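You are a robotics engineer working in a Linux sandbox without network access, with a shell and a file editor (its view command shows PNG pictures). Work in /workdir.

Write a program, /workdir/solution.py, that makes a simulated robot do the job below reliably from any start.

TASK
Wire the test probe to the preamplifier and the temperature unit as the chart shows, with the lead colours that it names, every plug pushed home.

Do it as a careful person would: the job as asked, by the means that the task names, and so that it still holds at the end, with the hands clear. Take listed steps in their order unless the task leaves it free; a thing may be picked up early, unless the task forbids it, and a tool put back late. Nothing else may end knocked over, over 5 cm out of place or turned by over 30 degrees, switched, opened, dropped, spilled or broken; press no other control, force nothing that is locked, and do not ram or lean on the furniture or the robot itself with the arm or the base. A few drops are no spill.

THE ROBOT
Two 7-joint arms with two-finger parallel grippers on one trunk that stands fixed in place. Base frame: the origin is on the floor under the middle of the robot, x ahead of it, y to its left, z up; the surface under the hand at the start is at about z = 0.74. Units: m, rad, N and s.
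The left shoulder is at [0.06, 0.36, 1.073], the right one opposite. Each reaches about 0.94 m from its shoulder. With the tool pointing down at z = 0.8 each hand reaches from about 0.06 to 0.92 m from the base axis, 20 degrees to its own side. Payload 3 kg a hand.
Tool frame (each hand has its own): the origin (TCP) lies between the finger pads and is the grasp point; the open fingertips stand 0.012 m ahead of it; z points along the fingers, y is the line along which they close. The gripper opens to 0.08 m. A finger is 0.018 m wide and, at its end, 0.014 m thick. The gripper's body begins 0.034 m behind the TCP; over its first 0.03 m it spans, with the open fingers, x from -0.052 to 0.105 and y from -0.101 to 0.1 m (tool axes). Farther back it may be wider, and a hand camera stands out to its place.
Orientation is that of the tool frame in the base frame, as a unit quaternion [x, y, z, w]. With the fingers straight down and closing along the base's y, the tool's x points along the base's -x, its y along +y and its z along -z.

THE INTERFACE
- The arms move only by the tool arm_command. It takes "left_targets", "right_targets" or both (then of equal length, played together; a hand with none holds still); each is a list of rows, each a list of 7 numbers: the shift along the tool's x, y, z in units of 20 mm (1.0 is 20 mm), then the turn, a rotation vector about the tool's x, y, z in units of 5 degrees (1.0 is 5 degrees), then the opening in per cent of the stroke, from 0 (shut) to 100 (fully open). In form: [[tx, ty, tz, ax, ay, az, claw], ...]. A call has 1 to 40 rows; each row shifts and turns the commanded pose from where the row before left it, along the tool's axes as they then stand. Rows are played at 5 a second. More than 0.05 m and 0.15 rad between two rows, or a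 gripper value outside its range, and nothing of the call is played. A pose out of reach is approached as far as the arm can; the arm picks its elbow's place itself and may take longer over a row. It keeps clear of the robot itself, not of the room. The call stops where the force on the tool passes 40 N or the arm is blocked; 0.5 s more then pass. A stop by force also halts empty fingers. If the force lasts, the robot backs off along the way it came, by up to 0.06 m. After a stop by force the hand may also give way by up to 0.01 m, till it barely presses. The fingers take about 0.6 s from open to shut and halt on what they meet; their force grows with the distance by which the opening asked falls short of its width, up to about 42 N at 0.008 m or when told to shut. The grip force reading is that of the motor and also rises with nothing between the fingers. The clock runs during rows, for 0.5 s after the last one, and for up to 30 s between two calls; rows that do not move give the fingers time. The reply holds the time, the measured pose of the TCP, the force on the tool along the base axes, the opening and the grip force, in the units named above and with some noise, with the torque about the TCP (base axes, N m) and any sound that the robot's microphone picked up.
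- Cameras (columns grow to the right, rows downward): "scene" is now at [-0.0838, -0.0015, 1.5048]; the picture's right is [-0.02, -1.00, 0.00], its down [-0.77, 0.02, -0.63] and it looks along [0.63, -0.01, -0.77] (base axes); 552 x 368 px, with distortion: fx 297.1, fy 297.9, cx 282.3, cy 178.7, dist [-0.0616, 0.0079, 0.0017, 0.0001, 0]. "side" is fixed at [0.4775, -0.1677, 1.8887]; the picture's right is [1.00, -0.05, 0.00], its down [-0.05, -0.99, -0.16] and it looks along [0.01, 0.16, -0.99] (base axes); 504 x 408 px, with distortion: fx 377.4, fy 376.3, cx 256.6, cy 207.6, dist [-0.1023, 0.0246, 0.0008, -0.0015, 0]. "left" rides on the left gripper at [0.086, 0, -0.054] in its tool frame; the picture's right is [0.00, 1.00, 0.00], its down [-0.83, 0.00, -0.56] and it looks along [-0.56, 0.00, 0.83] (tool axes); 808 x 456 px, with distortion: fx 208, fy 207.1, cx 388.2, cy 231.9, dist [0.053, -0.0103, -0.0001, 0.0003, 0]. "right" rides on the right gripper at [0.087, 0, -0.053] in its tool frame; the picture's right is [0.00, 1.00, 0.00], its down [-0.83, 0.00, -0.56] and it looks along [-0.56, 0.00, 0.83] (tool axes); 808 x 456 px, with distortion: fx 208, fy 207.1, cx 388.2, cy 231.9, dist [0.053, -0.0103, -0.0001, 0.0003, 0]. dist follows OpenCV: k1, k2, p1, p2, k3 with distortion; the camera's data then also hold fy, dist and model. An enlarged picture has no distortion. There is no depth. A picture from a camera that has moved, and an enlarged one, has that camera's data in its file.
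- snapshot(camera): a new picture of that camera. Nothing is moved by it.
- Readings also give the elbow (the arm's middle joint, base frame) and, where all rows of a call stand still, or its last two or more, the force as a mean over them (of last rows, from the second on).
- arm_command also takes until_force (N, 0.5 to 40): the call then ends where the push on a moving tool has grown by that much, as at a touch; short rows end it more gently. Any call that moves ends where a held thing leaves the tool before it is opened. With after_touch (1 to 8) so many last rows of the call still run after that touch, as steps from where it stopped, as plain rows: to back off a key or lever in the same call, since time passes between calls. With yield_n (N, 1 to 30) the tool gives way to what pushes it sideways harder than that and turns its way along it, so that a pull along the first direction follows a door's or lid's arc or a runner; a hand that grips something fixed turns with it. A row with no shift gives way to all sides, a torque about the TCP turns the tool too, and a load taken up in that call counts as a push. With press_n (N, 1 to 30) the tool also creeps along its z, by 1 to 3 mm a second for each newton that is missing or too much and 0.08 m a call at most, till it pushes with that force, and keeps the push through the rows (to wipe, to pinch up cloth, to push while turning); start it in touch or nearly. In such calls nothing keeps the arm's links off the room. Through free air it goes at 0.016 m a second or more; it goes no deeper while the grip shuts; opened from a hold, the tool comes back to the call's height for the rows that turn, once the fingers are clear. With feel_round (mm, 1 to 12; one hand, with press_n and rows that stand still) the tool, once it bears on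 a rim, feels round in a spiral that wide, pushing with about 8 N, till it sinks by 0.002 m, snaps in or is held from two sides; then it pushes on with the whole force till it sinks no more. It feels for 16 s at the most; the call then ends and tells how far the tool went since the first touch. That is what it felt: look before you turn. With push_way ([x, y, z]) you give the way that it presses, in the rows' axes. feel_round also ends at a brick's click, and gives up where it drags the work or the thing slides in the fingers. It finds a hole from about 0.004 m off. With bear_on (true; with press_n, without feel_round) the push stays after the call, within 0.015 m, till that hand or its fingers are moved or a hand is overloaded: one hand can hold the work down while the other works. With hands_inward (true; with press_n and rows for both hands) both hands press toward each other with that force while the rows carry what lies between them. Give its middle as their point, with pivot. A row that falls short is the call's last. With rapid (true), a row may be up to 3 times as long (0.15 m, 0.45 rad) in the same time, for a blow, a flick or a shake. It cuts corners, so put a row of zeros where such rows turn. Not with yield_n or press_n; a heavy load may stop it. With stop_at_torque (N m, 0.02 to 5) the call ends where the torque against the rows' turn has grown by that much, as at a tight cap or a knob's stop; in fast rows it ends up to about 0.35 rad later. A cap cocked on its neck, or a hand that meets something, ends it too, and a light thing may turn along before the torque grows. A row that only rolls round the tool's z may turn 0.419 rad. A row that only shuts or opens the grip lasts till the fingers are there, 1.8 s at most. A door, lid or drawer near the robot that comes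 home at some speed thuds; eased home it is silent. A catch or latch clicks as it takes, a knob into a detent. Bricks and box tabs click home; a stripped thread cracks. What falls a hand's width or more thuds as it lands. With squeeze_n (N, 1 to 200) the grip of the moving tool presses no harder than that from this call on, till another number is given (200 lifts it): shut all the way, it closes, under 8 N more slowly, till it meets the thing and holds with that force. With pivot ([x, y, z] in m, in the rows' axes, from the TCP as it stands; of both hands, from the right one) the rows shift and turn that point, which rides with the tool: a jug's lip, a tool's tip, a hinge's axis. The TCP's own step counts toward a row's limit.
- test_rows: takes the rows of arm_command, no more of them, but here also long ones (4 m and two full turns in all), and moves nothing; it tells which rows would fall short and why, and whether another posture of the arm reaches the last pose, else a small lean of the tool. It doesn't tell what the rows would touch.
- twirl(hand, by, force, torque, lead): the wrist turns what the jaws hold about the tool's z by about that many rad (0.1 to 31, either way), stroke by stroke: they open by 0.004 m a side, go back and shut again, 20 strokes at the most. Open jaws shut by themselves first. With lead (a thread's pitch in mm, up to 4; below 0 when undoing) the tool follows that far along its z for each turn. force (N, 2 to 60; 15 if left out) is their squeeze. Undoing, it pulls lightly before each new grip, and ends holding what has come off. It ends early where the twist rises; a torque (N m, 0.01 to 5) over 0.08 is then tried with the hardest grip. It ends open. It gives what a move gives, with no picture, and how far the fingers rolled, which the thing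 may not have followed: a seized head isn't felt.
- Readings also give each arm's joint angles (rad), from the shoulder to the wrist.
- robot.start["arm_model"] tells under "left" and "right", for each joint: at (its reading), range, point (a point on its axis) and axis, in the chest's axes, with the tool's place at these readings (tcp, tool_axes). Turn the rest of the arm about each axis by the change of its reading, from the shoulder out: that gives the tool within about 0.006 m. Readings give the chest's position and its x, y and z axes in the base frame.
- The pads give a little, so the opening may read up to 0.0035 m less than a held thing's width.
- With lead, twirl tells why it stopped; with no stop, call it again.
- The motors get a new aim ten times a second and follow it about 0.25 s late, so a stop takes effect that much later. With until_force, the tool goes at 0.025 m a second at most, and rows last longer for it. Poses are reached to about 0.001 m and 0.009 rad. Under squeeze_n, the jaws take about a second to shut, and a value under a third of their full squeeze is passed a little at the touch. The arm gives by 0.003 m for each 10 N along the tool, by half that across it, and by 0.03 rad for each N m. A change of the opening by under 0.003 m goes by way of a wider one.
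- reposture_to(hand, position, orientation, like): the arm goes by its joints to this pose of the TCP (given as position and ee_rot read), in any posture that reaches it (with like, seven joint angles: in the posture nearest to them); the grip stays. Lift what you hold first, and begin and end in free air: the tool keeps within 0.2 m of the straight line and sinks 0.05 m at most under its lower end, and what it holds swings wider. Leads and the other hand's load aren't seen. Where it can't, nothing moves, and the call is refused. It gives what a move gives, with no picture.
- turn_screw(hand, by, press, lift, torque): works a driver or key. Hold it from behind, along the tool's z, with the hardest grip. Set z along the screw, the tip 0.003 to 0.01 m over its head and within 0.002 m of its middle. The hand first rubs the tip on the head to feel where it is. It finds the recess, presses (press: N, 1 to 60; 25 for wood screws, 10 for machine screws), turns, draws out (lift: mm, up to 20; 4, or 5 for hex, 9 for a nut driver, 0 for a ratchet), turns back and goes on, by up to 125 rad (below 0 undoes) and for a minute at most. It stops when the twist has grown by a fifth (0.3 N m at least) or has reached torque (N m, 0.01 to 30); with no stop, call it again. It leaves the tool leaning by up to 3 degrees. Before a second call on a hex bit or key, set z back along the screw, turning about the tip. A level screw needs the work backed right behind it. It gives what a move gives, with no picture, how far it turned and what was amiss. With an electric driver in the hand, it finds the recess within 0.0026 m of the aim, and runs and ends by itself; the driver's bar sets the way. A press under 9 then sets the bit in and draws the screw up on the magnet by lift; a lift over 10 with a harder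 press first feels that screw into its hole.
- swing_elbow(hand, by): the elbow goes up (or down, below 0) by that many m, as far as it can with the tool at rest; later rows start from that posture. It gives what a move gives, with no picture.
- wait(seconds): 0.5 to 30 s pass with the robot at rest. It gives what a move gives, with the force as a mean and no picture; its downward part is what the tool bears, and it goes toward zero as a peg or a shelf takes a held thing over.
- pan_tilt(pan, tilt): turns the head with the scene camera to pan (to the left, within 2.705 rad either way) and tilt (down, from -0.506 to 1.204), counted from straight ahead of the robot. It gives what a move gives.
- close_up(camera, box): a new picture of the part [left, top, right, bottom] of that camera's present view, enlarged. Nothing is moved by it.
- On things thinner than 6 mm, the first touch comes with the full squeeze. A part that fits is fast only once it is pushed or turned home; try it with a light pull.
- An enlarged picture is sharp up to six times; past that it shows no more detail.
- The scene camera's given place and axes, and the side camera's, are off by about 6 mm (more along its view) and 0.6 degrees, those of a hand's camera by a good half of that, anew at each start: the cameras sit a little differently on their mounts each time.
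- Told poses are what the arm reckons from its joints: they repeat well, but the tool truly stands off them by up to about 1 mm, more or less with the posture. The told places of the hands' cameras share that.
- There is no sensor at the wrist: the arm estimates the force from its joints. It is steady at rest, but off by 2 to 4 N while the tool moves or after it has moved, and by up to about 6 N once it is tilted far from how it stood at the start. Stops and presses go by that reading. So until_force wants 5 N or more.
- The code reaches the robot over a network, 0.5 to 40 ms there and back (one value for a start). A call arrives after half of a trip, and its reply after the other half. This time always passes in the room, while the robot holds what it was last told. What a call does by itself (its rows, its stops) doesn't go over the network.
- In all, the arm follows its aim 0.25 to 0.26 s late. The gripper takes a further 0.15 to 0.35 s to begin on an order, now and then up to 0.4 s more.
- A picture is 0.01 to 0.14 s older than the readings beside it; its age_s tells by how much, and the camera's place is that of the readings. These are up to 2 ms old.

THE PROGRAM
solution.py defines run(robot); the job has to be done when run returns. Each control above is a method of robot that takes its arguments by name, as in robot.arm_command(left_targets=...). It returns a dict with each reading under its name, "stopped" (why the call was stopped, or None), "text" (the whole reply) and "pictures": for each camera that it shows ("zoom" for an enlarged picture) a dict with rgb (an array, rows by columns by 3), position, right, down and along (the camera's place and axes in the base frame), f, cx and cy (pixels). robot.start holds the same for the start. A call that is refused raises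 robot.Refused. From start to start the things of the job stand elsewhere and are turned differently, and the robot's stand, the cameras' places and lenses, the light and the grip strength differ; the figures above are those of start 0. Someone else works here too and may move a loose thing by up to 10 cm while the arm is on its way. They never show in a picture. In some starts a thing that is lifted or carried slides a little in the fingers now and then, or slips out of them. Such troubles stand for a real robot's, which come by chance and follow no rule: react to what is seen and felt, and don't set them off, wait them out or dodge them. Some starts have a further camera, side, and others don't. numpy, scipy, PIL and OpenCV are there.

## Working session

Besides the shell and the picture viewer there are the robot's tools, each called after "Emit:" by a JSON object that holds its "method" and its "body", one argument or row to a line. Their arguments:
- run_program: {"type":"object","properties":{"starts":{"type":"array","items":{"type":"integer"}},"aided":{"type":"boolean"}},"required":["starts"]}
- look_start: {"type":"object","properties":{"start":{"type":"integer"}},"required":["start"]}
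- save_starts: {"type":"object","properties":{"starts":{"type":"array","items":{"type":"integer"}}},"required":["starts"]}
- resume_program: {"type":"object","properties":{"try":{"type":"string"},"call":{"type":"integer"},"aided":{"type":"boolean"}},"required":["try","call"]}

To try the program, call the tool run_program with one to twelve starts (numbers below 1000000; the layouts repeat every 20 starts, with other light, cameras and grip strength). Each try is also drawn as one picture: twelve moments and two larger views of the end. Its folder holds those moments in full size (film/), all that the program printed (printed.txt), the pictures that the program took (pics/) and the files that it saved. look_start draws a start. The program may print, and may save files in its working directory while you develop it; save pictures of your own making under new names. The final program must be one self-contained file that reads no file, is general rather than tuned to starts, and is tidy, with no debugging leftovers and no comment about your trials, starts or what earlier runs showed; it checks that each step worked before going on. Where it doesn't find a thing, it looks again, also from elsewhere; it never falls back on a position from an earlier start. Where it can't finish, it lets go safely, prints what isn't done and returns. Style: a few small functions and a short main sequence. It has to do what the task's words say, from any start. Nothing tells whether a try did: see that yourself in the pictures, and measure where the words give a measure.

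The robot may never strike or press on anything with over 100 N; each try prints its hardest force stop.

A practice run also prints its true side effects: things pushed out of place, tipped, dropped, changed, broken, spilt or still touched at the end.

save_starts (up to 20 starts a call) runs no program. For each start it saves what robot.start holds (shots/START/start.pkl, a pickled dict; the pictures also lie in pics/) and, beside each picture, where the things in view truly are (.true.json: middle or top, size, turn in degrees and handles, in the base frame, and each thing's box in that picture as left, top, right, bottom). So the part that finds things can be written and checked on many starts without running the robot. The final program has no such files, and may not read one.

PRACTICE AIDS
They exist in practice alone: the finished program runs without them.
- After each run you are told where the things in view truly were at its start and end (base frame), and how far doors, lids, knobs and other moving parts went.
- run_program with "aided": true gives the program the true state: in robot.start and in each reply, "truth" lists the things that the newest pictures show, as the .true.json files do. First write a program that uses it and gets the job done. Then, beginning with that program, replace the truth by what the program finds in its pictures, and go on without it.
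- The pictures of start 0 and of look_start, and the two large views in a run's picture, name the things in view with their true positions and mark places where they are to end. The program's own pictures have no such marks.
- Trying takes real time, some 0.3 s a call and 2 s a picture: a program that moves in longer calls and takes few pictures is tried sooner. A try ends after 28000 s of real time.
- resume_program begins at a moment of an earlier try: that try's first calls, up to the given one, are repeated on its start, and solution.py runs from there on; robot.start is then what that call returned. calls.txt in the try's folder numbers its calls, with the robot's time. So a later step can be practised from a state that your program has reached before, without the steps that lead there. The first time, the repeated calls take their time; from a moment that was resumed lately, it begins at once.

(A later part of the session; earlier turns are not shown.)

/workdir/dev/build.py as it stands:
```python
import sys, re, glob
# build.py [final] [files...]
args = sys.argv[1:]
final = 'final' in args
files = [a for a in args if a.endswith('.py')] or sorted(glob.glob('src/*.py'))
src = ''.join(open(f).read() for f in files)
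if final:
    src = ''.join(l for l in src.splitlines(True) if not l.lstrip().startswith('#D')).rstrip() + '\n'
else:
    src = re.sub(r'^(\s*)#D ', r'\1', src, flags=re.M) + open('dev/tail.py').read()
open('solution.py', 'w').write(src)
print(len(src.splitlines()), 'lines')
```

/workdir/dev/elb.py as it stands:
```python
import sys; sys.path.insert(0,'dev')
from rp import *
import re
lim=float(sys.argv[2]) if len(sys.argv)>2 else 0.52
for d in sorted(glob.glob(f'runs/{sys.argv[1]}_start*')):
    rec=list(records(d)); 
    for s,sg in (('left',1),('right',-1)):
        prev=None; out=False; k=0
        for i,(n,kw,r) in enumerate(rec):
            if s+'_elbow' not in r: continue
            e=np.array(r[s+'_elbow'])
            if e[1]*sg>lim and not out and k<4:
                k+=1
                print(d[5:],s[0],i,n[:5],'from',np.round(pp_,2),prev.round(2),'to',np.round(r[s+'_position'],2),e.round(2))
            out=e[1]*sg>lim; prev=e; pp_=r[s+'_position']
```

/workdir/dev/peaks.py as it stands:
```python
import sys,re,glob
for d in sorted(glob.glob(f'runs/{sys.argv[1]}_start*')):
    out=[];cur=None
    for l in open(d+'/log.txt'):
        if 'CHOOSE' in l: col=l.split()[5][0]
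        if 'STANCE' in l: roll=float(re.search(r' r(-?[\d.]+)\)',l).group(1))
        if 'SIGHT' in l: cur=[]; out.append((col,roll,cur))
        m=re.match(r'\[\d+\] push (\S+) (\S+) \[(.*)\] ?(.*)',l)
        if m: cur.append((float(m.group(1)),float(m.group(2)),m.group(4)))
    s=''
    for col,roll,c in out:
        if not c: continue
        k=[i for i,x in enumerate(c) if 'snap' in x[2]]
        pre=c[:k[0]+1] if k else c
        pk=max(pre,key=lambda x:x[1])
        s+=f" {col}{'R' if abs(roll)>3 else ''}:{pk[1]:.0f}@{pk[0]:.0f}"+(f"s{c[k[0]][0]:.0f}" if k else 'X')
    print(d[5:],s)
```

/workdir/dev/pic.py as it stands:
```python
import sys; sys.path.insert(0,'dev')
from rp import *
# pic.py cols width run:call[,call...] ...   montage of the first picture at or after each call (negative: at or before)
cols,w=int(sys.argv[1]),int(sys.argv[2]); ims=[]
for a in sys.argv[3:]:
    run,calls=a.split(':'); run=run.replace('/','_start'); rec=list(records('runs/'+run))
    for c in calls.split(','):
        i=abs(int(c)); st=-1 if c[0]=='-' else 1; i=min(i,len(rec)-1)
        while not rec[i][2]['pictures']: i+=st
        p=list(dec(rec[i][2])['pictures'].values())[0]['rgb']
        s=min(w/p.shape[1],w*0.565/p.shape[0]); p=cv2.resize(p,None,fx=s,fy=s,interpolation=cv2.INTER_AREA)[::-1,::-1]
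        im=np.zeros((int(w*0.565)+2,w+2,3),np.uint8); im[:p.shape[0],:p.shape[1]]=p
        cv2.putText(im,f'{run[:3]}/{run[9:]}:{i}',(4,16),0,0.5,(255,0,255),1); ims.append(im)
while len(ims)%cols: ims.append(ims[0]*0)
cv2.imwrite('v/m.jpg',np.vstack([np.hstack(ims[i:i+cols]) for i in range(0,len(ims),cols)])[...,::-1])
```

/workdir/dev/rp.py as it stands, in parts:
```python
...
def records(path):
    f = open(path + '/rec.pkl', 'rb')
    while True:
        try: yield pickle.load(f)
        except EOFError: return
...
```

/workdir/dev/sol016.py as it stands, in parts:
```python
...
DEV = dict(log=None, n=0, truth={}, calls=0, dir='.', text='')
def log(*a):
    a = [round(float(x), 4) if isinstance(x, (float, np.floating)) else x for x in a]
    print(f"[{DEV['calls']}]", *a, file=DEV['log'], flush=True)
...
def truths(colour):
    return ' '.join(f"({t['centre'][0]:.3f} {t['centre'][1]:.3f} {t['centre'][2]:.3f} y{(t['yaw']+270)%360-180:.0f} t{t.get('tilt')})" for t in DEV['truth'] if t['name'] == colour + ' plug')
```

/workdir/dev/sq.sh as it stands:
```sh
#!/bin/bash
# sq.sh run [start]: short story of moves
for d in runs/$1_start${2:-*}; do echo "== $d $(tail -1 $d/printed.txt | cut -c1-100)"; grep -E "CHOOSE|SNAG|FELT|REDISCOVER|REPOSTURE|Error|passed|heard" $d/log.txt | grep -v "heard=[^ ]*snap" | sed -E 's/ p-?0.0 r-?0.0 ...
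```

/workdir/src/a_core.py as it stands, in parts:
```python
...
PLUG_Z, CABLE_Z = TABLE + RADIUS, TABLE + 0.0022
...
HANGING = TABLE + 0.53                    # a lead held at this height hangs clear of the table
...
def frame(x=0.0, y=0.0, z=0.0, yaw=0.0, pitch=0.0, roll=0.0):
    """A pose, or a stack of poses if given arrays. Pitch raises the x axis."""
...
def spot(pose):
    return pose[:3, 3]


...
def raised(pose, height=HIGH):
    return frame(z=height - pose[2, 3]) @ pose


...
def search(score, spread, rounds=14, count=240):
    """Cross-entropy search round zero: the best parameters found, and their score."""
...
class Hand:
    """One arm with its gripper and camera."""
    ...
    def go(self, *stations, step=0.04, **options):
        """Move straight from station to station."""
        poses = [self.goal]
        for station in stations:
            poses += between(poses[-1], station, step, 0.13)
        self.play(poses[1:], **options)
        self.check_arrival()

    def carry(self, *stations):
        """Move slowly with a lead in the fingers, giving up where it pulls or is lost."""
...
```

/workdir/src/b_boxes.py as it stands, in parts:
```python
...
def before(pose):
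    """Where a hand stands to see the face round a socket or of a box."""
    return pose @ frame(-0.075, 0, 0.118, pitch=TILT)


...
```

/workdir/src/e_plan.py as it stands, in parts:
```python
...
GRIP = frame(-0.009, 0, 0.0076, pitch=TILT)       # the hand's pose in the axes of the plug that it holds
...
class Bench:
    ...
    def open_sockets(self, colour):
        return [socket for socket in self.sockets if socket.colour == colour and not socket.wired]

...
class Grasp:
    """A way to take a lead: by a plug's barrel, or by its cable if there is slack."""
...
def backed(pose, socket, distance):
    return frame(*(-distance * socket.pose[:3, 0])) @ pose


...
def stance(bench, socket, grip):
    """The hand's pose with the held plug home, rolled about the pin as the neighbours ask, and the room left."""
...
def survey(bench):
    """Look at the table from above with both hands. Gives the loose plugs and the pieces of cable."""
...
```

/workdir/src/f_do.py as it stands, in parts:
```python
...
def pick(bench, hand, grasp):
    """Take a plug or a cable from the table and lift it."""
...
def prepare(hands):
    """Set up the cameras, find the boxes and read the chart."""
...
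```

```bash
cd /workdir; cp solution.py dev/sol019.py; python3 dev/peaks.py 019 | cut -c1-250; dev/sq.sh 019 19 | grep -v REPO | head -60; grep STANCE runs/019_start19/log.txt | cut -c1-100 | tail -22; grep -h "passed\|40 N" runs/019_start10/log.txt | cut -c1-220; python3 dev/elb.py 019 0.5 | grep " r "
```

```text
== runs/019_start19 Not done: these leads are not wired: green
[58] CHOOSE -0.100 right plug red (0.610 -0.053 y10.3) (0.683 -0.219)
[113] CHOOSE -2.555 right LONG red (0.560 -0.382 y-81.0) skew 30 (0.742 -0.321)
[137] SNAG there is no room for the hand
[151] CHOOSE -2.226 right LONG red (0.564 -0.409 y-64.5) skew 15 (0.743 -0.321)
[175] SNAG there is no room for the hand
[189] CHOOSE -1.629 right LONG red (0.550 -0.409 y-76.0) skew 30 (0.742 -0.321)
[213] SNAG there is no room for the hand
[227] CHOOSE -1.203 right LONG red (0.561 -0.407 y-67.9) skew 30 (0.742 -0.321)
[252] FELT t joints allow a turn about the tool's z of: [3.316, -3.142]
heard: snap
[272] CHOOSE 0.254 left plug blue (0.474 0.092 y-32.2) (0.670 0.076)
[325] CHOOSE -2.412 right plug blue (0.533 -0.103 y-88.1) skew 30 (0.690 -0.119)
[375] CHOOSE 0.362 right LONG green (0.578 -0.329 y23.1) (0.692 -0.069)
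[431] CHOOSE 2.598 right cable0.095 yellow (0.512 -0.196 y-40.4) None
[465] CHOOSE 0.666 right plug yellow (0.601 -0.336 y6.7) (0.686 -0.169)
[518] CHOOSE 4.044 left cable0.120 yellow (0.520 0.054 y65.0) None
[548] CHOOSE 2.450 right cable0.095 yellow (0.481 -0.091 y16.6) None
[578] CHOOSE -0.67 left plug yellow (0.558 -0.074 y2.8) skew -30 clutter 0.018 (0.664 0.126)
[629] CHOOSE 8.688 right cable0.120 green (0.529 -0.000 y-15.0) clutter 0.108 None
[638] SNAG something is in the way of the fingers
[652] CHOOSE 7.209 right cable0.120 green (0.478 -0.019 y80.0) clutter 0.061 None
[661] SNAG something is in the way of the fingers
[675] CHOOSE 10.299 right cable0.120 green (0.480 -0.024 y85.0) clutter 0.061 None
[684] SNAG something is in the way of the fingers
[698] CHOOSE 13.632 right cable0.120 green (0.481 -0.022 y-95.0) clutter 0.064 None
[707] SNAG something is in the way of the fingers
[721] CHOOSE 13.030 right cable0.120 green (0.483 -0.051 y115.0) clutter 0.074 None
[730] SNAG something is in the way of the fingers
[744] CHOOSE 15.696 right cable0.120 green (0.480 -0.024 y85.0) clutter 0.012 None
[754] SNAG something is in the way of the fingers
[768] CHOOSE 18.628 right cable0.120 green (0.486 -0.057 y120.0) clutter 0.089 None
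[777] SNAG something is in the way of the fingers
[791] CHOOSE 19.431 right cable0.120 green (0.496 -0.069 y-40.0) clutter 0.092 None
[800] SNAG something is in the way of the fingers
[814] CHOOSE 18.709 right cable0.120 green (0.501 -0.074 y150.0) clutter 0.030 None
[823] SNAG something is in the way of the fingers
[837] CHOOSE 21.363 right cable0.120 green (0.494 -0.069 y-45.0) clutter 0.012 None
[847] SNAG something is in the way of the fingers
[861] CHOOSE 22.251 right cable0.120 green (0.482 -0.051 y-70.0) clutter 0.040 None
[871] SNAG something is in the way of the fingers
[885] CHOOSE 25.833 right cable0.120 green (0.523 -0.002 y-10.0) clutter 0.095 None
[894] SNAG something is in the way of the fingers
[908] CHOOSE 28.410 right cable0.120 green (0.495 -0.071 y-40.0) clutter 0.046 None
[918] SNAG something is in the way of the fingers
[932] CHOOSE 27.685 right cable0.120 green (0.480 -0.053 y-70.0) clutter 0.018 None
[942] SNAG something is in the way of the fingers
[956] CHOOSE 30.852 right cable0.120 green (0.525 -0.003 y-10.0) clutter 0.080 None
[966] SNAG something is in the way of the fingers
[980] CHOOSE 33.519 right cable0.120 green (0.493 -0.072 y-40.0) clutter 0.021 None
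[990] SNAG something is in the way of the fingers
[1004] CHOOSE 34.045 right cable0.120 green (0.479 -0.051 y-75.0) clutter 0.030 None
[1014] SNAG something is in the way of the fingers
[1028] CHOOSE 35.801 right cable0.120 green (0.478 -0.031 y85.0) clutter 0.037 None
[1038] SNAG something is in the way of the fingers
[1052] CHOOSE 36.602 right cable0.120 green (0.537 -0.007 y-20.0) clutter 0.030 None
[1062] SNAG something is in the way of the fingers
[79] STANCE (0.6601 -0.2178 0.7925 y-3.5 p23.0 r-0.0) 0.0063 
[130] STANCE (0.7155 -0.3144 0.7944 y-33.0 p19.7 r27.7) -0.0029 slipped
[168] STANCE (0.7151 -0.3141 0.7928 y-34.9 p19.8 r32.1) -0.0014 slipped
[206] STANCE (0.7160 -0.3146 0.7948 y-30.9 p17.3 r25.2) -0.003 slipped
[244] STANCE (0.7140 -0.3136 0.7917 y-41.3 p21.7 r41.5) 0.0024 
[293] STANCE (0.6467 0.0738 0.7931 y7.1 p23.0 r-0.0) 0.0063 
[342] STANCE (0.6659 -0.1180 0.7929 y-3.3 p19.0 r0.0) 0.0024 slipped
[396] STANCE (0.6638 -0.0690 0.7934 y-9.9 p27.3 r13.5) 0.0068 
[486] STANCE (0.6629 -0.1680 0.7934 y-3.4 p23.0 r-0.0) 0.0063 
[595] STANCE (0.6405 0.1235 0.7932 y7.0 p23.0 r0.0) 0.0063 
[464]    t=807.2 l (0.4275 0.0630 0.7529 y110.4 p-0.1 r-0.3) err=[0. 0. 0.] F=[ 0.7 -0.4 -0.1] w=0.0028 q=[-1.3, -0.9, 2.1, 2.3, 1.4, 0.7, 1.7] stopped in row 2 (left hand): the force on the tool passed its limit at 40 NTraceback (most recent call last):
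  File "/workdir/dev/peaks.py", line 7, in <module>
    if 'SIGHT' in l: cur=[]; out.append((col,roll,cur))
                                             ^^^^
NameError: name 'roll' is not defined
```

```bash
cd /workdir; source dev/sh.fn; sh 019_start10 455 470; sh 019_start19 629 640; grep -E "SURVEY|PLACE" runs/019_start19/log.txt | sed -n '12,24p' | cut -c1-200; python3 dev/pic.py 2 780 019_start19:424,429,623,627; cat dev/peaks.py
```

```text
[455] CHOOSE 1.613 left cable0.085 green (0.4296 0.0640 0.7422 y107.2 p-0.0 r0.0) skew 0.0 clutter 0.0 None
[457] t=796.5 l (0.4320 0.0646 1.0595 y107.7 p0.0 r0.2) F=[-0.1 0.8 -1.2] w=0.0497 q=[-0.7, -0.6, 1.2, 2.3, 0.6, 1.2, 2.1] 
[458] t=798.0 l (0.4317 0.0646 0.8717 y107.3 p-0.1 r0.1) F=[-0.4 1. -1.5] w=0.0497 q=[-1.1, -0.8, 1.8, 2.4, 1.0, 0.9, 1.8] 
[459] CABLE (0.4276 0.0630 0.7422 y-70.0 p-0.0 r0.0)
[460] t=802.6 l (0.4297 0.0641 0.7723 y110.2 p0.1 r0.2) F=[-0.1 -0.2 -1. ] w=0.0129 q=[-1.3, -0.9, 2.1, 2.3, 1.3, 0.8, 1.8] 
[461] t=803.4 l (0.4280 0.0634 0.7736 y110.4 p-0.1 r-0.3) F=[ 0.2 0.6 -0.9] w=0.0129 q=[-1.3, -0.9, 2.1, 2.3, 1.3, 0.8, 1.8] 
[462] t=804.9 l (0.4280 0.0631 0.7552 y110.4 p-0.1 r-0.3) F=[ 0. 0.2 -0.6] w=0.0129 q=[-1.3, -0.9, 2.1, 2.3, 1.4, 0.8, 1.7] 
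[463] t=806.0 l (0.4278 0.0630 0.7529 y110.2 p-0.1 r-0.3) F=[0.4 0.8 1.4] w=0.0129 q=[-1.3, -0.9, 2.1, 2.3, 1.4, 0.7, 1.7] 
[464] t=807.2 l (0.4275 0.0630 0.7529 y110.4 p-0.1 r-0.3) F=[ 0.7 -0.4 -0.1] w=0.0028 q=[-1.3, -0.9, 2.1, 2.3, 1.4, 0.7, 1.7] stopped in row 2 (left hand): the force on the tool passed its limit at 40
[465] t=812.5 l (0.4278 0.0637 0.8719 y110.4 p-0.1 r-0.2) F=[ 0.6 0.2 -1.9] w=0.0028 q=[-1.0, -0.8, 1.8, 2.4, 1.1, 0.9, 1.9] 
[465] LAID (0.410 0.119 0.816 y-61 t29) (0.570 -0.010 0.785 y-180 t90)
[466] t=818.6 l (0.3997 0.1970 0.8999 y-0.1 p-0.0 r0.0) F=[ 0.3 -0.3 -1.7] w=0.0028 q=[-0.6, -0.4, 1.2, 2.8, 0.6, 0.6, -0.0] 
[467] t=824.8 l (0.3506 0.1973 0.7676 y0.0 p0.1 r0.0) F=[ 0.4 0.6 -0.2] w=0.0028 q=[-1.7, -0.4, 2.5, 2.8, 1.2, 0.2, -0.4] 
[468] t=826.0 l (0.3506 0.1971 0.7560 y0.0 p0.1 r0.0) F=[ 0.6 0.8 -0.2] w=0.0028 q=[-1.7, -0.5, 2.5, 2.7, 1.4, 0.3, -0.5] 
[469] t=827.1 l (0.3506 0.1966 0.7540 y0.0 p0.1 r0.0) F=[ 0.4 0. -1.5] w=0.0028 q=[-1.7, -0.5, 2.5, 2.7, 1.4, 0.3, -0.5] 
[470] t=828.8 l (0.3506 0.1966 0.7540 y0.0 p0.1 r0.0) F=[ 0.5 -0.2 -1.3] w=0.0357 q=[-1.7, -0.5, 2.5, 2.7, 1.4, 0.3, -0.5] 

[629] CHOOSE 8.6882 right cable0.120 green (0.5294 -0.0009 0.7422 y-15.0 p-0.0 r0.0) skew 0.0 clutter 0.108 None
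[631] t=1129.0 r (0.5296 -0.0011 1.0634 y-14.9 p0.0 r-0.2) F=[-0.5 -1.2 -2.4] w=0.05 q=[-1.3, -1.2, 1.4, 1.8, 1.1, 1.6, 0.2] 
[632] t=1130.5 r (0.5306 -0.0017 0.8754 y-14.9 p-0.2 r-0.0) F=[ 0.8 -0.3 0.7] w=0.05 q=[-1.3, -1.3, 1.7, 2.0, 1.4, 1.4, 0.2] 
[633] CABLE (0.5314 0.0001 0.7422 y-15.0 p-0.0 r0.0)
[634] t=1135.1 r (0.5322 -0.0010 0.7766 y-14.9 p-0.2 r-0.0) F=[0.3 0.6 0.6] w=0.012 q=[-1.4, -1.4, 1.9, 1.9, 1.5, 1.3, 0.2] 
[635] t=1135.8 r (0.5309 0.0004 0.7727 y-15.1 p0.3 r0.0) F=[ 0.7 -1.1 -0.2] w=0.012 q=[-1.4, -1.4, 1.9, 1.9, 1.5, 1.2, 0.2] 
[636] t=1137.7 r (0.5311 0.0004 0.7569 y-15.1 p0.1 r0.0) F=[ 0.8 -0.7 0.8] w=0.012 q=[-1.4, -1.4, 1.9, 1.9, 1.6, 1.2, 0.2] stopped in row 5 (right hand): the force on the tool changed by as much as wa
[637] t=1139.0 r (0.5311 0.0005 0.7570 y-15.1 p0.1 r0.0) F=[ 1.2 -0.7 0.4] w=0.026 q=[-1.4, -1.4, 1.9, 1.9, 1.6, 1.2, 0.2] 
[638] t=1141.0 r (0.5311 0.0002 0.8715 y-15.1 p0.1 r0.0) F=[ 0.2 0.8 -0.9] w=0.026 q=[-1.3, -1.3, 1.7, 2.0, 1.4, 1.4, 0.2] 
[638] SNAG something is in the way of the fingers
[640] t=1144.1 r (0.4192 -0.4302 1.0985 y0.2 p0.2 r0.1) F=[ 1. 0. -1.4] w=0.08 q=[-1.4, -1.1, 0.9, 2.5, 0.8, 1.5, -0.9] 

[323] SURVEY g(0.5786 -0.3291 0.7480 y23.1 ) y(0.5807 -0.2631 0.7480 y-46.2 ) g(0.6237 -0.4556 0.7480 y22.5 ) y(0.6501 -0.1636 0.7480 y-42.3 ) b(0.5333 -0.1038 0.7480 y-88.1 ) 92
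[373] SURVEY g(0.5787 -0.3291 0.7480 y23.1 ) y(0.5809 -0.2631 0.7480 y-46.7 ) g(0.6238 -0.4556 0.7480 y21.8 ) y(0.6504 -0.1635 0.7480 y-42.6 ) 63
[374] PLACE green (0.5174 0.0473 0.7480 y0.0 p-0.0 r0.0) 0.8546
[427] SURVEY g(0.6049 0.0928 0.7480 y64.2 ) y(0.5799 -0.2632 0.7480 y-46.4 ) y(0.6492 -0.1642 0.7480 y-42.7 ) 60
[428] PLACE yellow (0.5374 -0.1627 0.7480 y0.0 p-0.0 r0.0) 0.7554
[428] PLACE yellow (0.5374 0.0773 0.7480 y0.0 p-0.0 r0.0) 1.4711
[430] PLACE yellow (0.5974 -0.3427 0.7480 y0.0 p-0.0 r0.0) 0.8597
[430] PLACE yellow (0.5574 -0.1627 0.7480 y0.0 p-0.0 r0.0) 1.5179
[463] SURVEY y(0.6016 -0.3368 0.7480 y6.7 ) g(0.6048 0.0920 0.7480 y66.0 ) y(0.6340 -0.1291 0.7480 y31.3 ) 60
[464] PLACE yellow (0.4974 0.0773 0.7480 y0.0 p-0.0 r0.0) 0.8681
[516] SURVEY g(0.6050 0.0919 0.7480 y67.0 ) y(0.5944 0.1914 0.7480 y70.0 ) 64
[517] PLACE yellow (0.5774 -0.1027 0.7480 y0.0 p-0.0 r0.0) 3.3726
[546] SURVEY g(0.6055 0.0894 0.7480 y69.3 ) y(0.5658 -0.0482 0.7480 y34.6 ) 63
import sys,re,glob
for d in sorted(glob.glob(f'runs/{sys.argv[1]}_start*')):
    out=[];cur=None
    for l in open(d+'/log.txt'):
        if 'CHOOSE' in l: col=l.split()[5][0]
        if 'STANCE' in l: roll=float(re.search(r' r(-?[\d.]+)\)',l).group(1))
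        if 'SIGHT' in l: cur=[]; out.append((col,roll,cur))
        m=re.match(r'\[\d+\] push (\S+) (\S+) \[(.*)\] ?(.*)',l)
        if m: cur.append((float(m.group(1)),float(m.group(2)),m.group(4)))
    s=''
    for col,roll,c in out:
        if not c: continue
        k=[i for i,x in enumerate(c) if 'snap' in x[2]]
        pre=c[:k[0]+1] if k else c
        pk=max(pre,key=lambda x:x[1])
        s+=f" {col}{'R' if abs(roll)>3 else ''}:{pk[1]:.0f}@{pk[0]:.0f}"+(f"s{c[k[0]][0]:.0f}" if k else 'X')
    print(d[5:],s)
```

View /workdir/v/m.jpg

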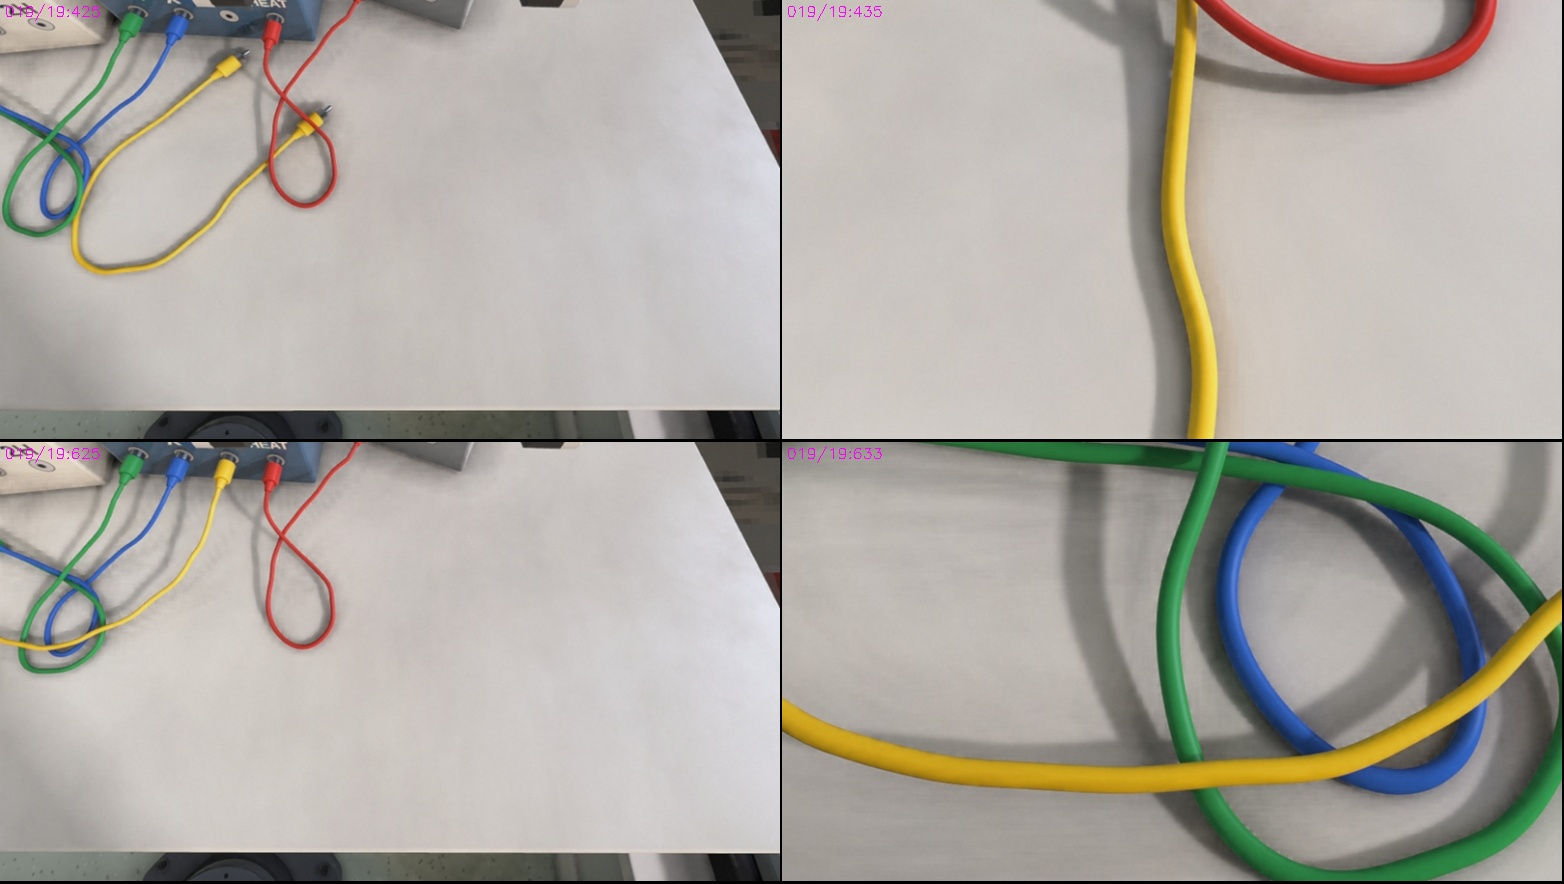

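```bash
cd /workdir; sed -i 's/if .STANCE. in l: roll=\(.*\)$/if "STANCE" in l: roll=\1; cur=[]; out.append((col,roll,cur))/; /SIGHT/d; s/col=l.split()\[5\]\[0\]/col=l.split()[5][0]+("L" if "LONG" in l else "")/' dev/peaks.py; python3 dev/peaks.py 019 | cut -c1-250; grep SIGHT runs/019_start19/log.txt | cut -c1-150; python3 dev/pic.py 2 780 019_start19:368,420,621,-1060
```

```text
019_start10  r:11@4s1 rLR:11@6s2 y:8@2s2 y:11@5s2 b:9@6s2 b:9@2s-2 gL:11@2s-1 g:9@5s2
019_start12  rL:10@3s-1 r:12@2s-1 y:10@3s-0 b:12@5s1 b:12@3s1 gL:13@1s-2 g:11@4s1 y:9@5s1
019_start13  rL:12@5s2 r:10@2s-1 y:10@3s0 y:13@4s1 b:10@4s-1 b:9@2s-2 g:10@2s1 g:11@1s-2
019_start19  r:10@5s1 rLR:8@11s7 b:7@5s2 b:10@4s1 gLR:10@4s0 y:9@5s2 y:10@-1s-2
019_start5  rLR:11@5s1 r:10@3s0 y:11@3s1 y:11@3s-0 b:17@-2s-2 b:12@2s-1 g:11@4s0 g:12@4s0
019_start6  r:11@5s2 rLR:8@7s3 y:11@4s1 y:12@5s2 b:10@2s-1 b:12@3s0 g:9@8s5 gLR:10@6s3
[79] SIGHT (0.0000 0.0000 0.0003 y0.0 p-0.0 r0.0) 1.2676 true in hand T[-0.5  0.1  0.2] y-0 tilt88
[130] SIGHT (-0.0001 0.0000 -0.0009 y0.0 p6.0 r0.0) 1.2551 true in hand T[-0.5  0.5 -1.5] y-2 tilt93
[168] SIGHT (-0.0000 0.0000 0.0004 y0.0 p5.0 r0.0) 1.1567 true in hand T[-1.6  0.3 -0.3] y-0 tilt92
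[206] SIGHT (-0.0002 0.0000 -0.0010 y0.0 p9.0 r0.0) 1.2636 true in hand T[-3.2 -0.1 -1.2] y-2 tilt94
[244] SIGHT (-0.0000 0.0000 0.0015 y0.0 p1.0 r0.0) 1.0059 true in hand T[ 6.8  1.2 -0.5] y0 tilt95
[293] SIGHT (-0.0000 0.0000 0.0010 y0.0 p-1.0 r0.0) 1.2049 true in hand T[-0.1  0.3  0.3] y0 tilt90
[342] SIGHT (-0.0000 0.0000 0.0012 y0.0 p4.0 r0.0) 1.2688 true in hand T[-1.   0.6  1.1] y-1 tilt91
[396] SIGHT (-0.0000 0.0000 0.0007 y0.0 p1.0 r0.0) 1.048 true in hand T[-0.5  0.   0.1] y-0 tilt90
[486] SIGHT (-0.0000 0.0000 0.0010 y0.0 p2.0 r0.0) 1.4727 true in hand T[-0.3  0.   0.2] y0 tilt90
[595] SIGHT (-0.0000 0.0000 0.0002 y0.0 p2.0 r0.0) 1.0395 true in hand T[-5.1 -0.1  0.8] y0 tilt86
```

View /workdir/v/m.jpg

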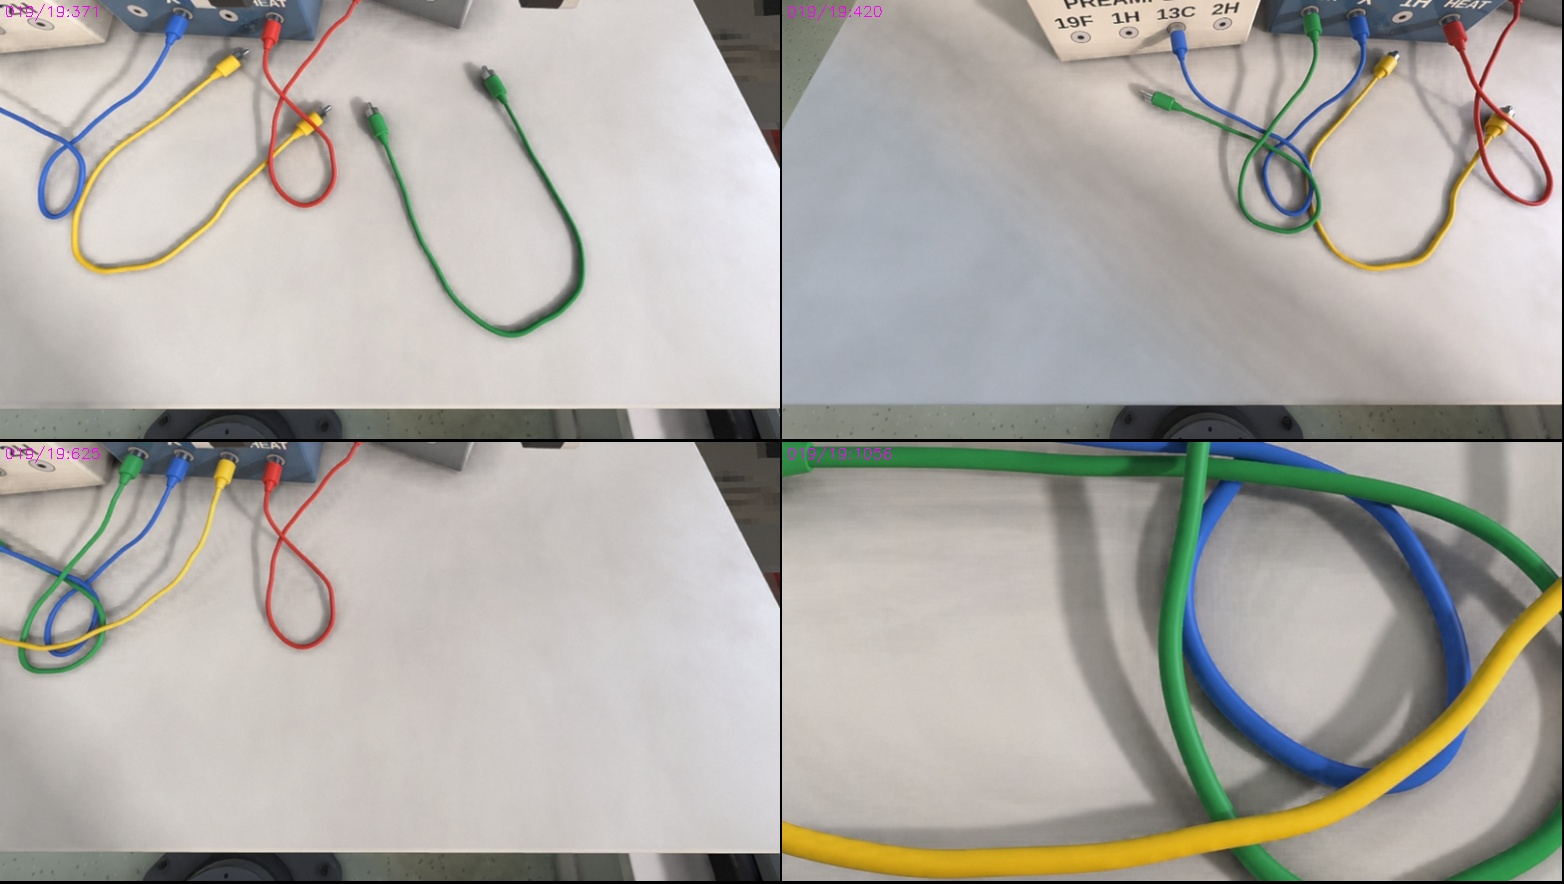

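```bash
cd /workdir; cat > dev/land.py <<'E'
import sys,re,glob,numpy as np
rows=[]
for run in sys.argv[1:]:
  for d in sorted(glob.glob(f'runs/{run}_start*')):
    L=open(d+'/log.txt').read().splitlines(); place=None; cur=None; seen=set()
    for l in L:
        if ' PLACE ' in l: place=[float(x) for x in re.search(r'\((\S+) (\S+)',l).groups()]
        if 'CHOOSE' in l:
            t=l.split(); col=t[5]; m=re.findall(r'\((\S+) (\S+) \S+ y(\S+)',l)
            if cur and cur.get('done') is not None: cur['next']=t[4][:5]+t[5][0]; rows.append(cur)
            cur=None
            if len(m)==2 and col not in seen: cur=dict(run=d[5:].replace('_start','/'),col=col,hand=t[3][0],place=place,sock=[float(x) for x in m[1]],grab=[float(x) for x in m[0]])
        if cur and 'SNAG' in l: cur=None
        if cur and 'LAID' in l:
            ps=[[float(x) for x in p] for p in re.findall(r'\((\S+) (\S+) (\S+) y(\S+) t(\S+?)\)',l)]
            cur['laid']=min(ps,key=lambda p:p[2]) if ps else None
        if cur and 'SURVEY' in l:
            seen.add(cur['col'])
            ps=re.findall(cur['col'][0]+r'\((\S+) (\S+) \S+ y(\S+) \)',l); cur['done']=[float(x) for x in ps[0]] if ps else []
for r in rows:
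    s=np.array(r['sock'][:2]); p=np.array(r['place'])-s; sg=np.sign(p[1])
    o=f"{r['run']:7s}{r['col'][0]} {r['hand']} {'+' if sg>0 else '-'} plan {p[0]*100:4.0f} {p[1]*sg*100:3.0f}"
    if r.get('laid'): o+=f" laid {(r['laid'][0]-s[0])*100:4.0f} {(r['laid'][1]-s[1])*sg*100:3.0f} z{(r['laid'][2]-.748)*100:3.0f} y{r['laid'][3]*sg:4.0f} t{r['laid'][4]:3.0f}"
    if r['done']: o+=f" end {(r['done'][0]-s[0])*100:4.0f} {(r['done'][1]-s[1])*sg*100:3.0f} y{r['done'][2]*sg:4.0f}"
    print(o,r['next'])
E
python3 dev/land.py 016 019 | sort -k6,6n | cut -c1-90
```

```text
016/8  r r + plan  -23  17 laid  -22  18 z  1 y 169 t 56 end  -19  22 y  74 Graspr
019/5  r r + plan  -21  10 laid  -20   9 z  1 y 152 t 60 end  -20   7 y  14 plugr
019/10 g r + plan  -19  19 laid  -18  18 z  1 y  49 t 50 end  -18  16 y 107 cableg
019/19 y r + plan  -19  25 laid  -18  26 z  1 y 158 t 53 end   -9  36 y  70 cabley
019/12 g l - plan  -18  25 laid  -16  25 z  1 y-150 t 60 end  -15  24 y  73 cableg
016/10 g l - plan  -17  15 laid  -14  14 z  1 y  33 t 54 end  -15  13 y  76 Graspg
016/11 g r - plan  -17   9 laid  -16   9 z  1 y-166 t 54 end  -16   9 y  80 Graspg
016/7  b l - plan  -17  22 laid  -16  22 z  1 y-165 t 56 end  -16  21 y  70 Graspb
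019/13 g r - plan  -17  18 laid  -16  18 z  1 y-163 t 54 end  -16  16 y  66 plugg
019/19 g r + plan  -17  12 laid  -16  11 z  1 y-174 t 54 end   -9  16 y  64 cabley
019/6  g l - plan  -17  18 laid  -16  17 z  1 y-143 t 49 end  -17  15 y 108 LONGg
016/4  g l - plan  -16  19 laid  -15  19 z  1 y-166 t 56 end  -15  18 y  70 Graspg
016/9  r r + plan  -15  19 laid  -14  19 z  1 y 165 t 52 end  -14  17 y  46 Graspr
016/9  y r + plan  -15  17 laid  -14  17 z  1 y-165 t 55 end  -14  14 y  91 Graspy
016/9  g r + plan  -14  19 laid  -13  19 z  1 y-173 t 55 end  -13  18 y  63 Graspg
016/4  b l - plan  -13  24 laid  -19  25 z  1 y-164 t 52 end  -12  28 y  57 Graspb
016/7  r r + plan  -13  10 laid  -19   7 z  1 y-177 t 59 end  -16  11 y  44 Graspr
019/19 b l - plan  -13  21 laid  -12  21 z  1 y-173 t 53 end  -14  18 y  88 plugb
016/4  y r + plan  -12  22 laid  -12  22 z  1 y-148 t 60 end  -12  21 y  71 Graspy
019/13 r r + plan  -12  12 laid  -10  13 z  1 y 168 t 55 end  -10  11 y  22 plugr
019/5  y l - plan  -12  26 laid  -11  27 z  1 y 173 t 53 end  -11  25 y  54 plugy
016/10 b r + plan  -11  13 laid  -10  13 z  1 y-166 t 52 end  -11  12 y  72 Graspb
016/10 y r + plan  -11  20 laid  -10  20 z  1 y-168 t 54 end  -10  18 y  55 Graspy
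016/11 b l - plan  -11  14 laid  -10  14 z  1 y-171 t 54 end  -11  13 y  71 Graspb
016/9  b l - plan  -11  23 laid  -10  22 z  1 y 162 t 54 end  -10  20 y  41 Graspb
019/10 b r + plan  -11  12 laid  -11  15 z  1 y-151 t 54 end  -13  14 y  78 plugb
019/10 y r + plan  -11  20 laid  -10  20 z  1 y-163 t 57 end  -10  19 y  60 plugy
019/19 r r - plan  -11  18 laid  -10  18 z  1 y-173 t 54 end  -12  16 y  81 LONGr
016/11 y l - plan  -10  27 laid   -9  27 z  1 y 166 t 55 end  -10  24 y  45 Graspy
016/5  y l - plan  -10  29 laid   -8  29 z  1 y 169 t 56 end   -8  27 y  50 Cabley
019/12 r r - plan  -10  17 laid   -8  17 z  1 y-171 t 54 end  -10  16 y  73 plugr
016/10 r r - plan   -9  14 laid   -8  13 z  1 y-167 t 57 end   -2  16 y  36 Cabler
016/11 r l + plan   -9  10 laid   -9   9 z  1 y-157 t 59 end  -14   9 y  94 Graspr
016/4  r r + plan   -9  14 laid   -8  16 z  1 y 179 t 56 end   -8  14 y  28 Graspr
016/5  b l - plan   -9   9 laid   -9   9 z  1 y 168 t 54 end   -9   8 y  23 Graspb
016/5  g r + plan   -9   8 laid   -8   8 z  1 y 163 t 55 end   -8   7 y  14 Graspg
016/6  g l - plan   -9   8 laid   -8  12 z  1 y 176 t 57 end   -8  11 y  23 Graspg
016/7  g l - plan   -9   8 laid  -15   9 z  1 y-164 t 51 end  -11   9 y  65 Graspg
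016/7  y l - plan   -9  24 laid   -9  25 z  1 y 170 t 54 end   -9  23 y  45 Graspy
016/8  g r - plan   -9   8 laid   -9   8 z  1 y-161 t 54 end  -10   8 y  56 Graspg
016/8  y l - plan   -9  27 laid   -7  28 z  1 y 171 t 56 end   -7  26 y  50 Graspy
019/10 r r - plan   -9  14 laid   -9  13 z  1 y-169 t 55 end  -11  12 y  70 LONGr
019/12 b l - plan   -9  12 laid  -10  11 z  1 y 158 t 60 end  -10  10 y   7 plugb
019/12 y l - plan   -9  26 laid  -13  26 z  2 y-152 t  9 end  -14  28 y -78 plugb
019/13 b l - plan   -9  12 laid   -8  12 z  1 y 168 t 54 end   -8  10 y  23 plugb
019/13 y l - plan   -9  25 laid   -9  26 z  1 y 171 t 60 end   -9  24 y  39 plugy
019/5  b l - plan   -9   9 laid   -7  10 z  1 y 167 t 60 end   -7   8 y  12 plugb
019/5  g r + plan   -9   8 laid   -7   9 z  1 y 163 t 60 end   -8   8 y   4 cableg
016/6  r l - plan   -8  10 laid   -7  11 z  1 y 162 t 57 end   -8   9 y  17 Graspr
019/6  r l - plan   -8   9 laid   -7   9 z  1 y 167 t 56 end   -8   8 y  15 LONGr
016/5  r r - plan   -7  14 laid   -6  13 z  1 y-153 t 60 end   -5   8 y  66 Cabler
016/6  b l - plan   -7  16 laid   -6  17 z  1 y 155 t 53 end   -6  15 y  25 Graspb
016/6  y l - plan   -7  24 laid   -6  24 z  1 y 173 t 54 end   -6  22 y  40 Graspy
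016/8  b l - plan   -7  14 laid   -6  14 z  1 y 171 t 55 end   -7  12 y  28 Graspb
019/6  b l - plan   -7  14 laid   -7  14 z  1 y 169 t 53 end   -7  12 y  26 plugb
019/6  y l - plan   -7  24 laid   -6  24 z  1 y 163 t 53 end   -6  22 y  40 plugy
```

```bash
cd /workdir; grep -n "LAID" runs/019_start13/log.txt | cut -c1-120; source dev/sh.fn; sh 019_start13 170 186 | cut -c1-90; python3 - <<'E'
import sys; sys.path.insert(0,'dev')
from rp import *
rec=list(records('runs/019_start13'))
print([(i,list(r.get('pictures',{}))) for i,(n,k,r) in enumerate(rec) if 176<i<184], list(rec[0][2]['pictures']))
E
```

```text
73:[74] LAID (0.616 -0.083 0.755 y168 t55) (0.651 -0.089 1.143 y0 t90)
138:[122] LAID (0.615 -0.104 0.866 y7 t90) (0.700 -0.215 0.785 y3 t91)
210:[178] LAID (0.644 -0.013 1.145 y0 t92) (0.593 -0.029 0.754 y-171 t60)
276:[228] LAID (0.670 0.233 0.785 y0 t89) (0.600 -0.011 0.866 y-39 t89)
344:[282] LAID (0.646 0.062 1.144 y0 t90) (0.607 0.059 0.756 y-168 t54)
412:[334] LAID (0.670 0.183 0.785 y0 t89) (0.607 0.082 0.865 y7 t89)
488:[403] LAID (0.526 -0.046 0.756 y163 t54) (0.565 -0.045 1.144 y0 t90)
552:[453] LAID (0.529 -0.029 0.868 y128 t90) (0.670 0.133 0.785 y0 t90)
[170] t=247.3 l (0.5596 -0.0555 0.7753 y-26.2 p23.0 r-0.1) F=[ 0.9 3. -1.4] w=0.023 q=[0.7
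[171] t=248.8 l (0.5600 -0.0558 0.7588 y-26.2 p23.0 r-0.1) F=[ 0.8 0.6 -1.3] w=0.023 q=[0.
[172] t=250.2 l (0.5598 -0.0556 0.7554 y-26.2 p23.0 r-0.1) F=[ 0.9 1.9 -2. ] w=0.023 q=[0.
[173] t=251.5 l (0.5598 -0.0557 0.7555 y-26.2 p23.0 r-0.1) F=[ 0.4 1.5 -1.9] w=0.0147 q=[0
[174] t=256.7 l (0.5594 -0.0549 0.8725 y-26.2 p23.0 r-0.1) F=[ 0.4 1. -1.8] w=0.0147 q=[0.
[175] t=273.1 l (0.5590 -0.0545 1.2713 y-0.1 p23.2 r0.1) F=[-0.9 0.8 -2.1] w=0.0147 q=[0.7
[176] t=279.0 l (0.6853 -0.0135 1.2711 y0.0 p23.2 r0.0) F=[-0.7 0.8 -1.4] w=0.0147 q=[0.6,
[177] t=282.1 l (0.6861 -0.0135 1.2112 y-0.0 p23.2 r0.1) F=[ 0.9 2.2 -1.2] w=0.0147 q=[0.5
[178] t=285.7 l (0.6362 -0.0131 1.1519 y-0.0 p23.2 r0.1) F=[ 1.5 0.1 -1.1] w=0.0147 q=[0.6
[178] LAID (0.644 -0.013 1.145 y0 t92) (0.593 -0.029 0.754 y-171 t60)
[179] t=300.3 l (0.6113 0.2341 0.9054 y-0.0 p23.2 r0.1) F=[ 1.1 0.4 -1.3] w=0.0147 q=[0.3,
[181] t=302.8 l (0.6408 0.2340 0.8735 y-0.0 p23.2 r0.1) F=[ 0. 1.3 -1.8] w=0.0147 q=[0.3, 
[182] t=306.6 l (0.6412 0.2339 0.7947 y-0.1 p23.2 r0.1) F=[ 0.2 1.2 -0.6] w=0.0147 q=[0.4,
[183] SIGHT (-0.0000 0.0000 0.0004 y0.0 p5.0 r0.0) 1.2918 true in hand T[-1.2 0.1 -0.1] y0
[183] STANCE (0.6626 0.2338 0.7933 y0.1 p18.0 r0.0) 0.0029 slipped
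[184] t=307.7 l (0.6464 0.2341 0.7948 y-0.0 p17.9 r0.2) F=[-0.4 2. -2.3] w=0.0147 q=[0.2, 
[185] t=308.4 l (0.6459 0.2339 0.7939 y0.1 p18.1 r-0.4) F=[ 1.2 1.4 -1.7] w=0.0147 q=[0.2,
[186] t=309.6 l (0.6475 0.2341 0.7936 y0.2 p17.9 r-0.4) F=[-0.2 2.1 -2.5] w=0.0147 q=[0.2,

[(177, []), (178, []), (179, []), (180, ['zoom']), (181, []), (182, []), (183, ['zoom'])] ['scene', 'right', 'left', 'side']
```

```bash
cd /workdir; cat > dev/x_land.py <<'E'

def run(robot):
    hands = [Hand(robot, "left"), Hand(robot, "right")]
    bench = prepare(hands)
    plugs, pieces = survey(bench)
    hand = hands[0]
    colour, pose = max([p for p in plugs if p[0] == 'blue'], key=lambda p: p[1][1, 3])
    grasp = Grasp(colour, pose, GRIP); DEV['colour'] = colour
    socket = max(bench.open_sockets(colour), key=lambda s: s.pose[1, 3])
    pick(bench, hand, grasp)
    ready = backed(stance(bench, socket, GRIP)[0], socket, 0.022)
    variants = {'old': [(0.09, 0, 0), (0.09, 0, -0.06), (0.04, 0, -0.12)],
                'A': [(0.09, 0, 0), (0.09, 0, -0.06), (-0.04, 0, -0.2)],
                'B': [(0.09, 0, 0), (0.09, 0, -0.06), (-0.06, 0, -0.18), (-0.06, 0.5, -0.3)],
                'C': [(0.09, 0, 0), (0.09, 0, -0.06), (-0.08, -0.3, -0.16), (-0.04, 0, -0.3)]}
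    for aside, back in ((0.12, 0.13), (-0.12, 0.13), (-0.2, 0.13)):
        for name, steps in variants.items():
            landing = frame(socket.pose[0, 3] - back, socket.pose[1, 3] + aside, PLUG_Z)
            way = [frame(landing[0, 3] + dx, landing[1, 3] - dy * aside, HANGING + dz, pitch=23) for dx, dy, dz in steps]
            try:
                hand.go(raised(hand.goal)); hand.go(raised(hand.goal, HANGING), way[0])
                hand.carry(*way[1:]); laid = truths(colour)
                hand.carry(before(socket.pose), raised(ready)); hand.go(ready, step=0.01)
                ts = [t for t in DEV['truth'] if t['name'] == colour + ' plug']; t = min(ts, key=lambda t: t['centre'][2])
                log('X', name, aside, 'off', np.round((np.array(t['centre']) - spot(landing)) * 100, 1), 'yaw', round(((t['yaw'] + 270) % 360 - 180) * np.sign(aside)), 'tilt', t['tilt'], '| laid', laid)
            except Snag as s:
                log('X', name, aside, 'snag', str(s)[:60])
E
python3 dev/build.py src/*.py dev/x_land.py
```

```text
1252 lines
```

Emit:
{"method": "run_program", "body": {
  "starts": [13,3],
  "aided": true
}}

```text
start 13: the program ran to its end; ended at 479 s after 158 calls; force stops 0; side effects: coax blue a is still touched; picture: runs/020_start13/film.png
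truly, at the start (base frame, m): blue lead middle [0.433, 0.291, 0.743]; blue plug middle [0.563, 0.357, 0.748], turned -90.0 degrees; blue plug middle [0.562, 0.225, 0.748], turned -90.0 degrees; red lead middle [0.474, 0.007, 0.743]; red plug middle [0.618, 0.026, 0.748], turned -109.0 degrees; red plug middle [0.574, -0.099, 0.748], turned -109.0 degrees; yellow lead middle [0.422, -0.07, 0.744]; yellow plug middle [0.562, -0.028, 0.748], turned -98.0 degrees; yellow plug middle [0.539, -0.157, 0.748], turned -101.0 degrees; green lead middle [0.481, -0.296, 0.743]; green plug middle [0.619, -0.251, 0.748], turned -99.0 degrees; green plug middle [0.599, -0.381, 0.748], turned -99.0 degrees; temperature unit middle [0.792, -0.245, 0.793], turned -87.0 degrees; preamplifier middle [0.76, 0.208, 0.793], turned -90.0 degrees; test probe middle [0.763, -0.032, 0.88], turned -87.0 degrees
truly, at the end (base frame, m): blue lead middle [0.485, 0.126, 0.747]; blue plug middle [0.653, 0.183, 0.778], turned -86.0 degrees; blue plug middle [0.517, -0.047, 0.748], turned -140.0 degrees; red lead middle [0.474, 0.025, 0.743]; red plug middle [0.619, 0.114, 0.748], turned -80.0 degrees; red plug middle [0.583, -0.079, 0.748], turned -101.0 degrees; yellow lead middle [0.425, -0.062, 0.744]; yellow plug middle [0.566, 0.022, 0.748], turned -81.0 degrees; yellow plug middle [0.539, -0.157, 0.748], turned -100.0 degrees; green lead middle [0.481, -0.296, 0.743]; green plug middle [0.619, -0.251, 0.748], turned -99.0 degrees; green plug middle [0.599, -0.381, 0.748], turned -99.0 degrees; preamplifier middle [0.76, 0.208, 0.793], turned -90.0 degrees; test probe middle [0.763, -0.032, 0.88], turned -87.0 degrees; wiring chart middle [0.948, 0.256, 0.903], turned -90.0 degrees

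start 3: the program ran to its end; ended at 444 s after 153 calls; force stops 0; side effects: coax blue a is still touched; picture: runs/020_start3/film.png
truly, at the start (base frame, m): blue lead middle [0.341, 0.323, 0.743]; blue plug middle [0.436, 0.433, 0.748], turned -68.0 degrees; blue plug middle [0.486, 0.311, 0.748], turned -68.0 degrees; red lead middle [0.301, 0.009, 0.743]; red plug middle [0.406, 0.112, 0.748], turned -73.0 degrees; red plug middle [0.443, -0.014, 0.748], turned -75.0 degrees; yellow lead middle [0.401, -0.001, 0.744]; yellow plug middle [0.517, 0.086, 0.748], turned -81.0 degrees; yellow plug middle [0.54, -0.044, 0.748], turned -80.0 degrees; green lead middle [0.324, -0.237, 0.743]; green plug middle [0.412, -0.121, 0.748], turned -64.0 degrees; green plug middle [0.47, -0.24, 0.748], turned -64.0 degrees; temperature unit middle [0.658, -0.146, 0.793], turned -89.0 degrees; preamplifier middle [0.651, 0.335, 0.793], turned -88.0 degrees; test probe middle [0.658, 0.083, 0.88], turned -89.0 degrees
truly, at the end (base frame, m): blue lead middle [0.385, 0.236, 0.753]; blue plug middle [0.544, 0.308, 0.775], turned -90.0 degrees; blue plug middle [0.446, 0.086, 0.754], turned 107.0 degrees; red lead middle [0.301, 0.009, 0.743]; red plug middle [0.406, 0.112, 0.748], turned -73.0 degrees; red plug middle [0.443, -0.015, 0.748], turned -75.0 degrees; yellow lead middle [0.403, -0.001, 0.744]; yellow plug middle [0.522, 0.088, 0.748], turned -78.0 degrees; yellow plug middle [0.54, -0.044, 0.748], turned -80.0 degrees; green lead middle [0.324, -0.237, 0.743]; green plug middle [0.412, -0.121, 0.748], turned -64.0 degrees; green plug middle [0.47, -0.24, 0.748], turned -64.0 degrees; preamplifier middle [0.651, 0.335, 0.793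], turned -88.0 degrees; test probe middle [0.658, 0.083, 0.88], turned -89.0 degrees; wiring chart middle [0.846, 0.325, 0.903], turned -90.0 degrees
```

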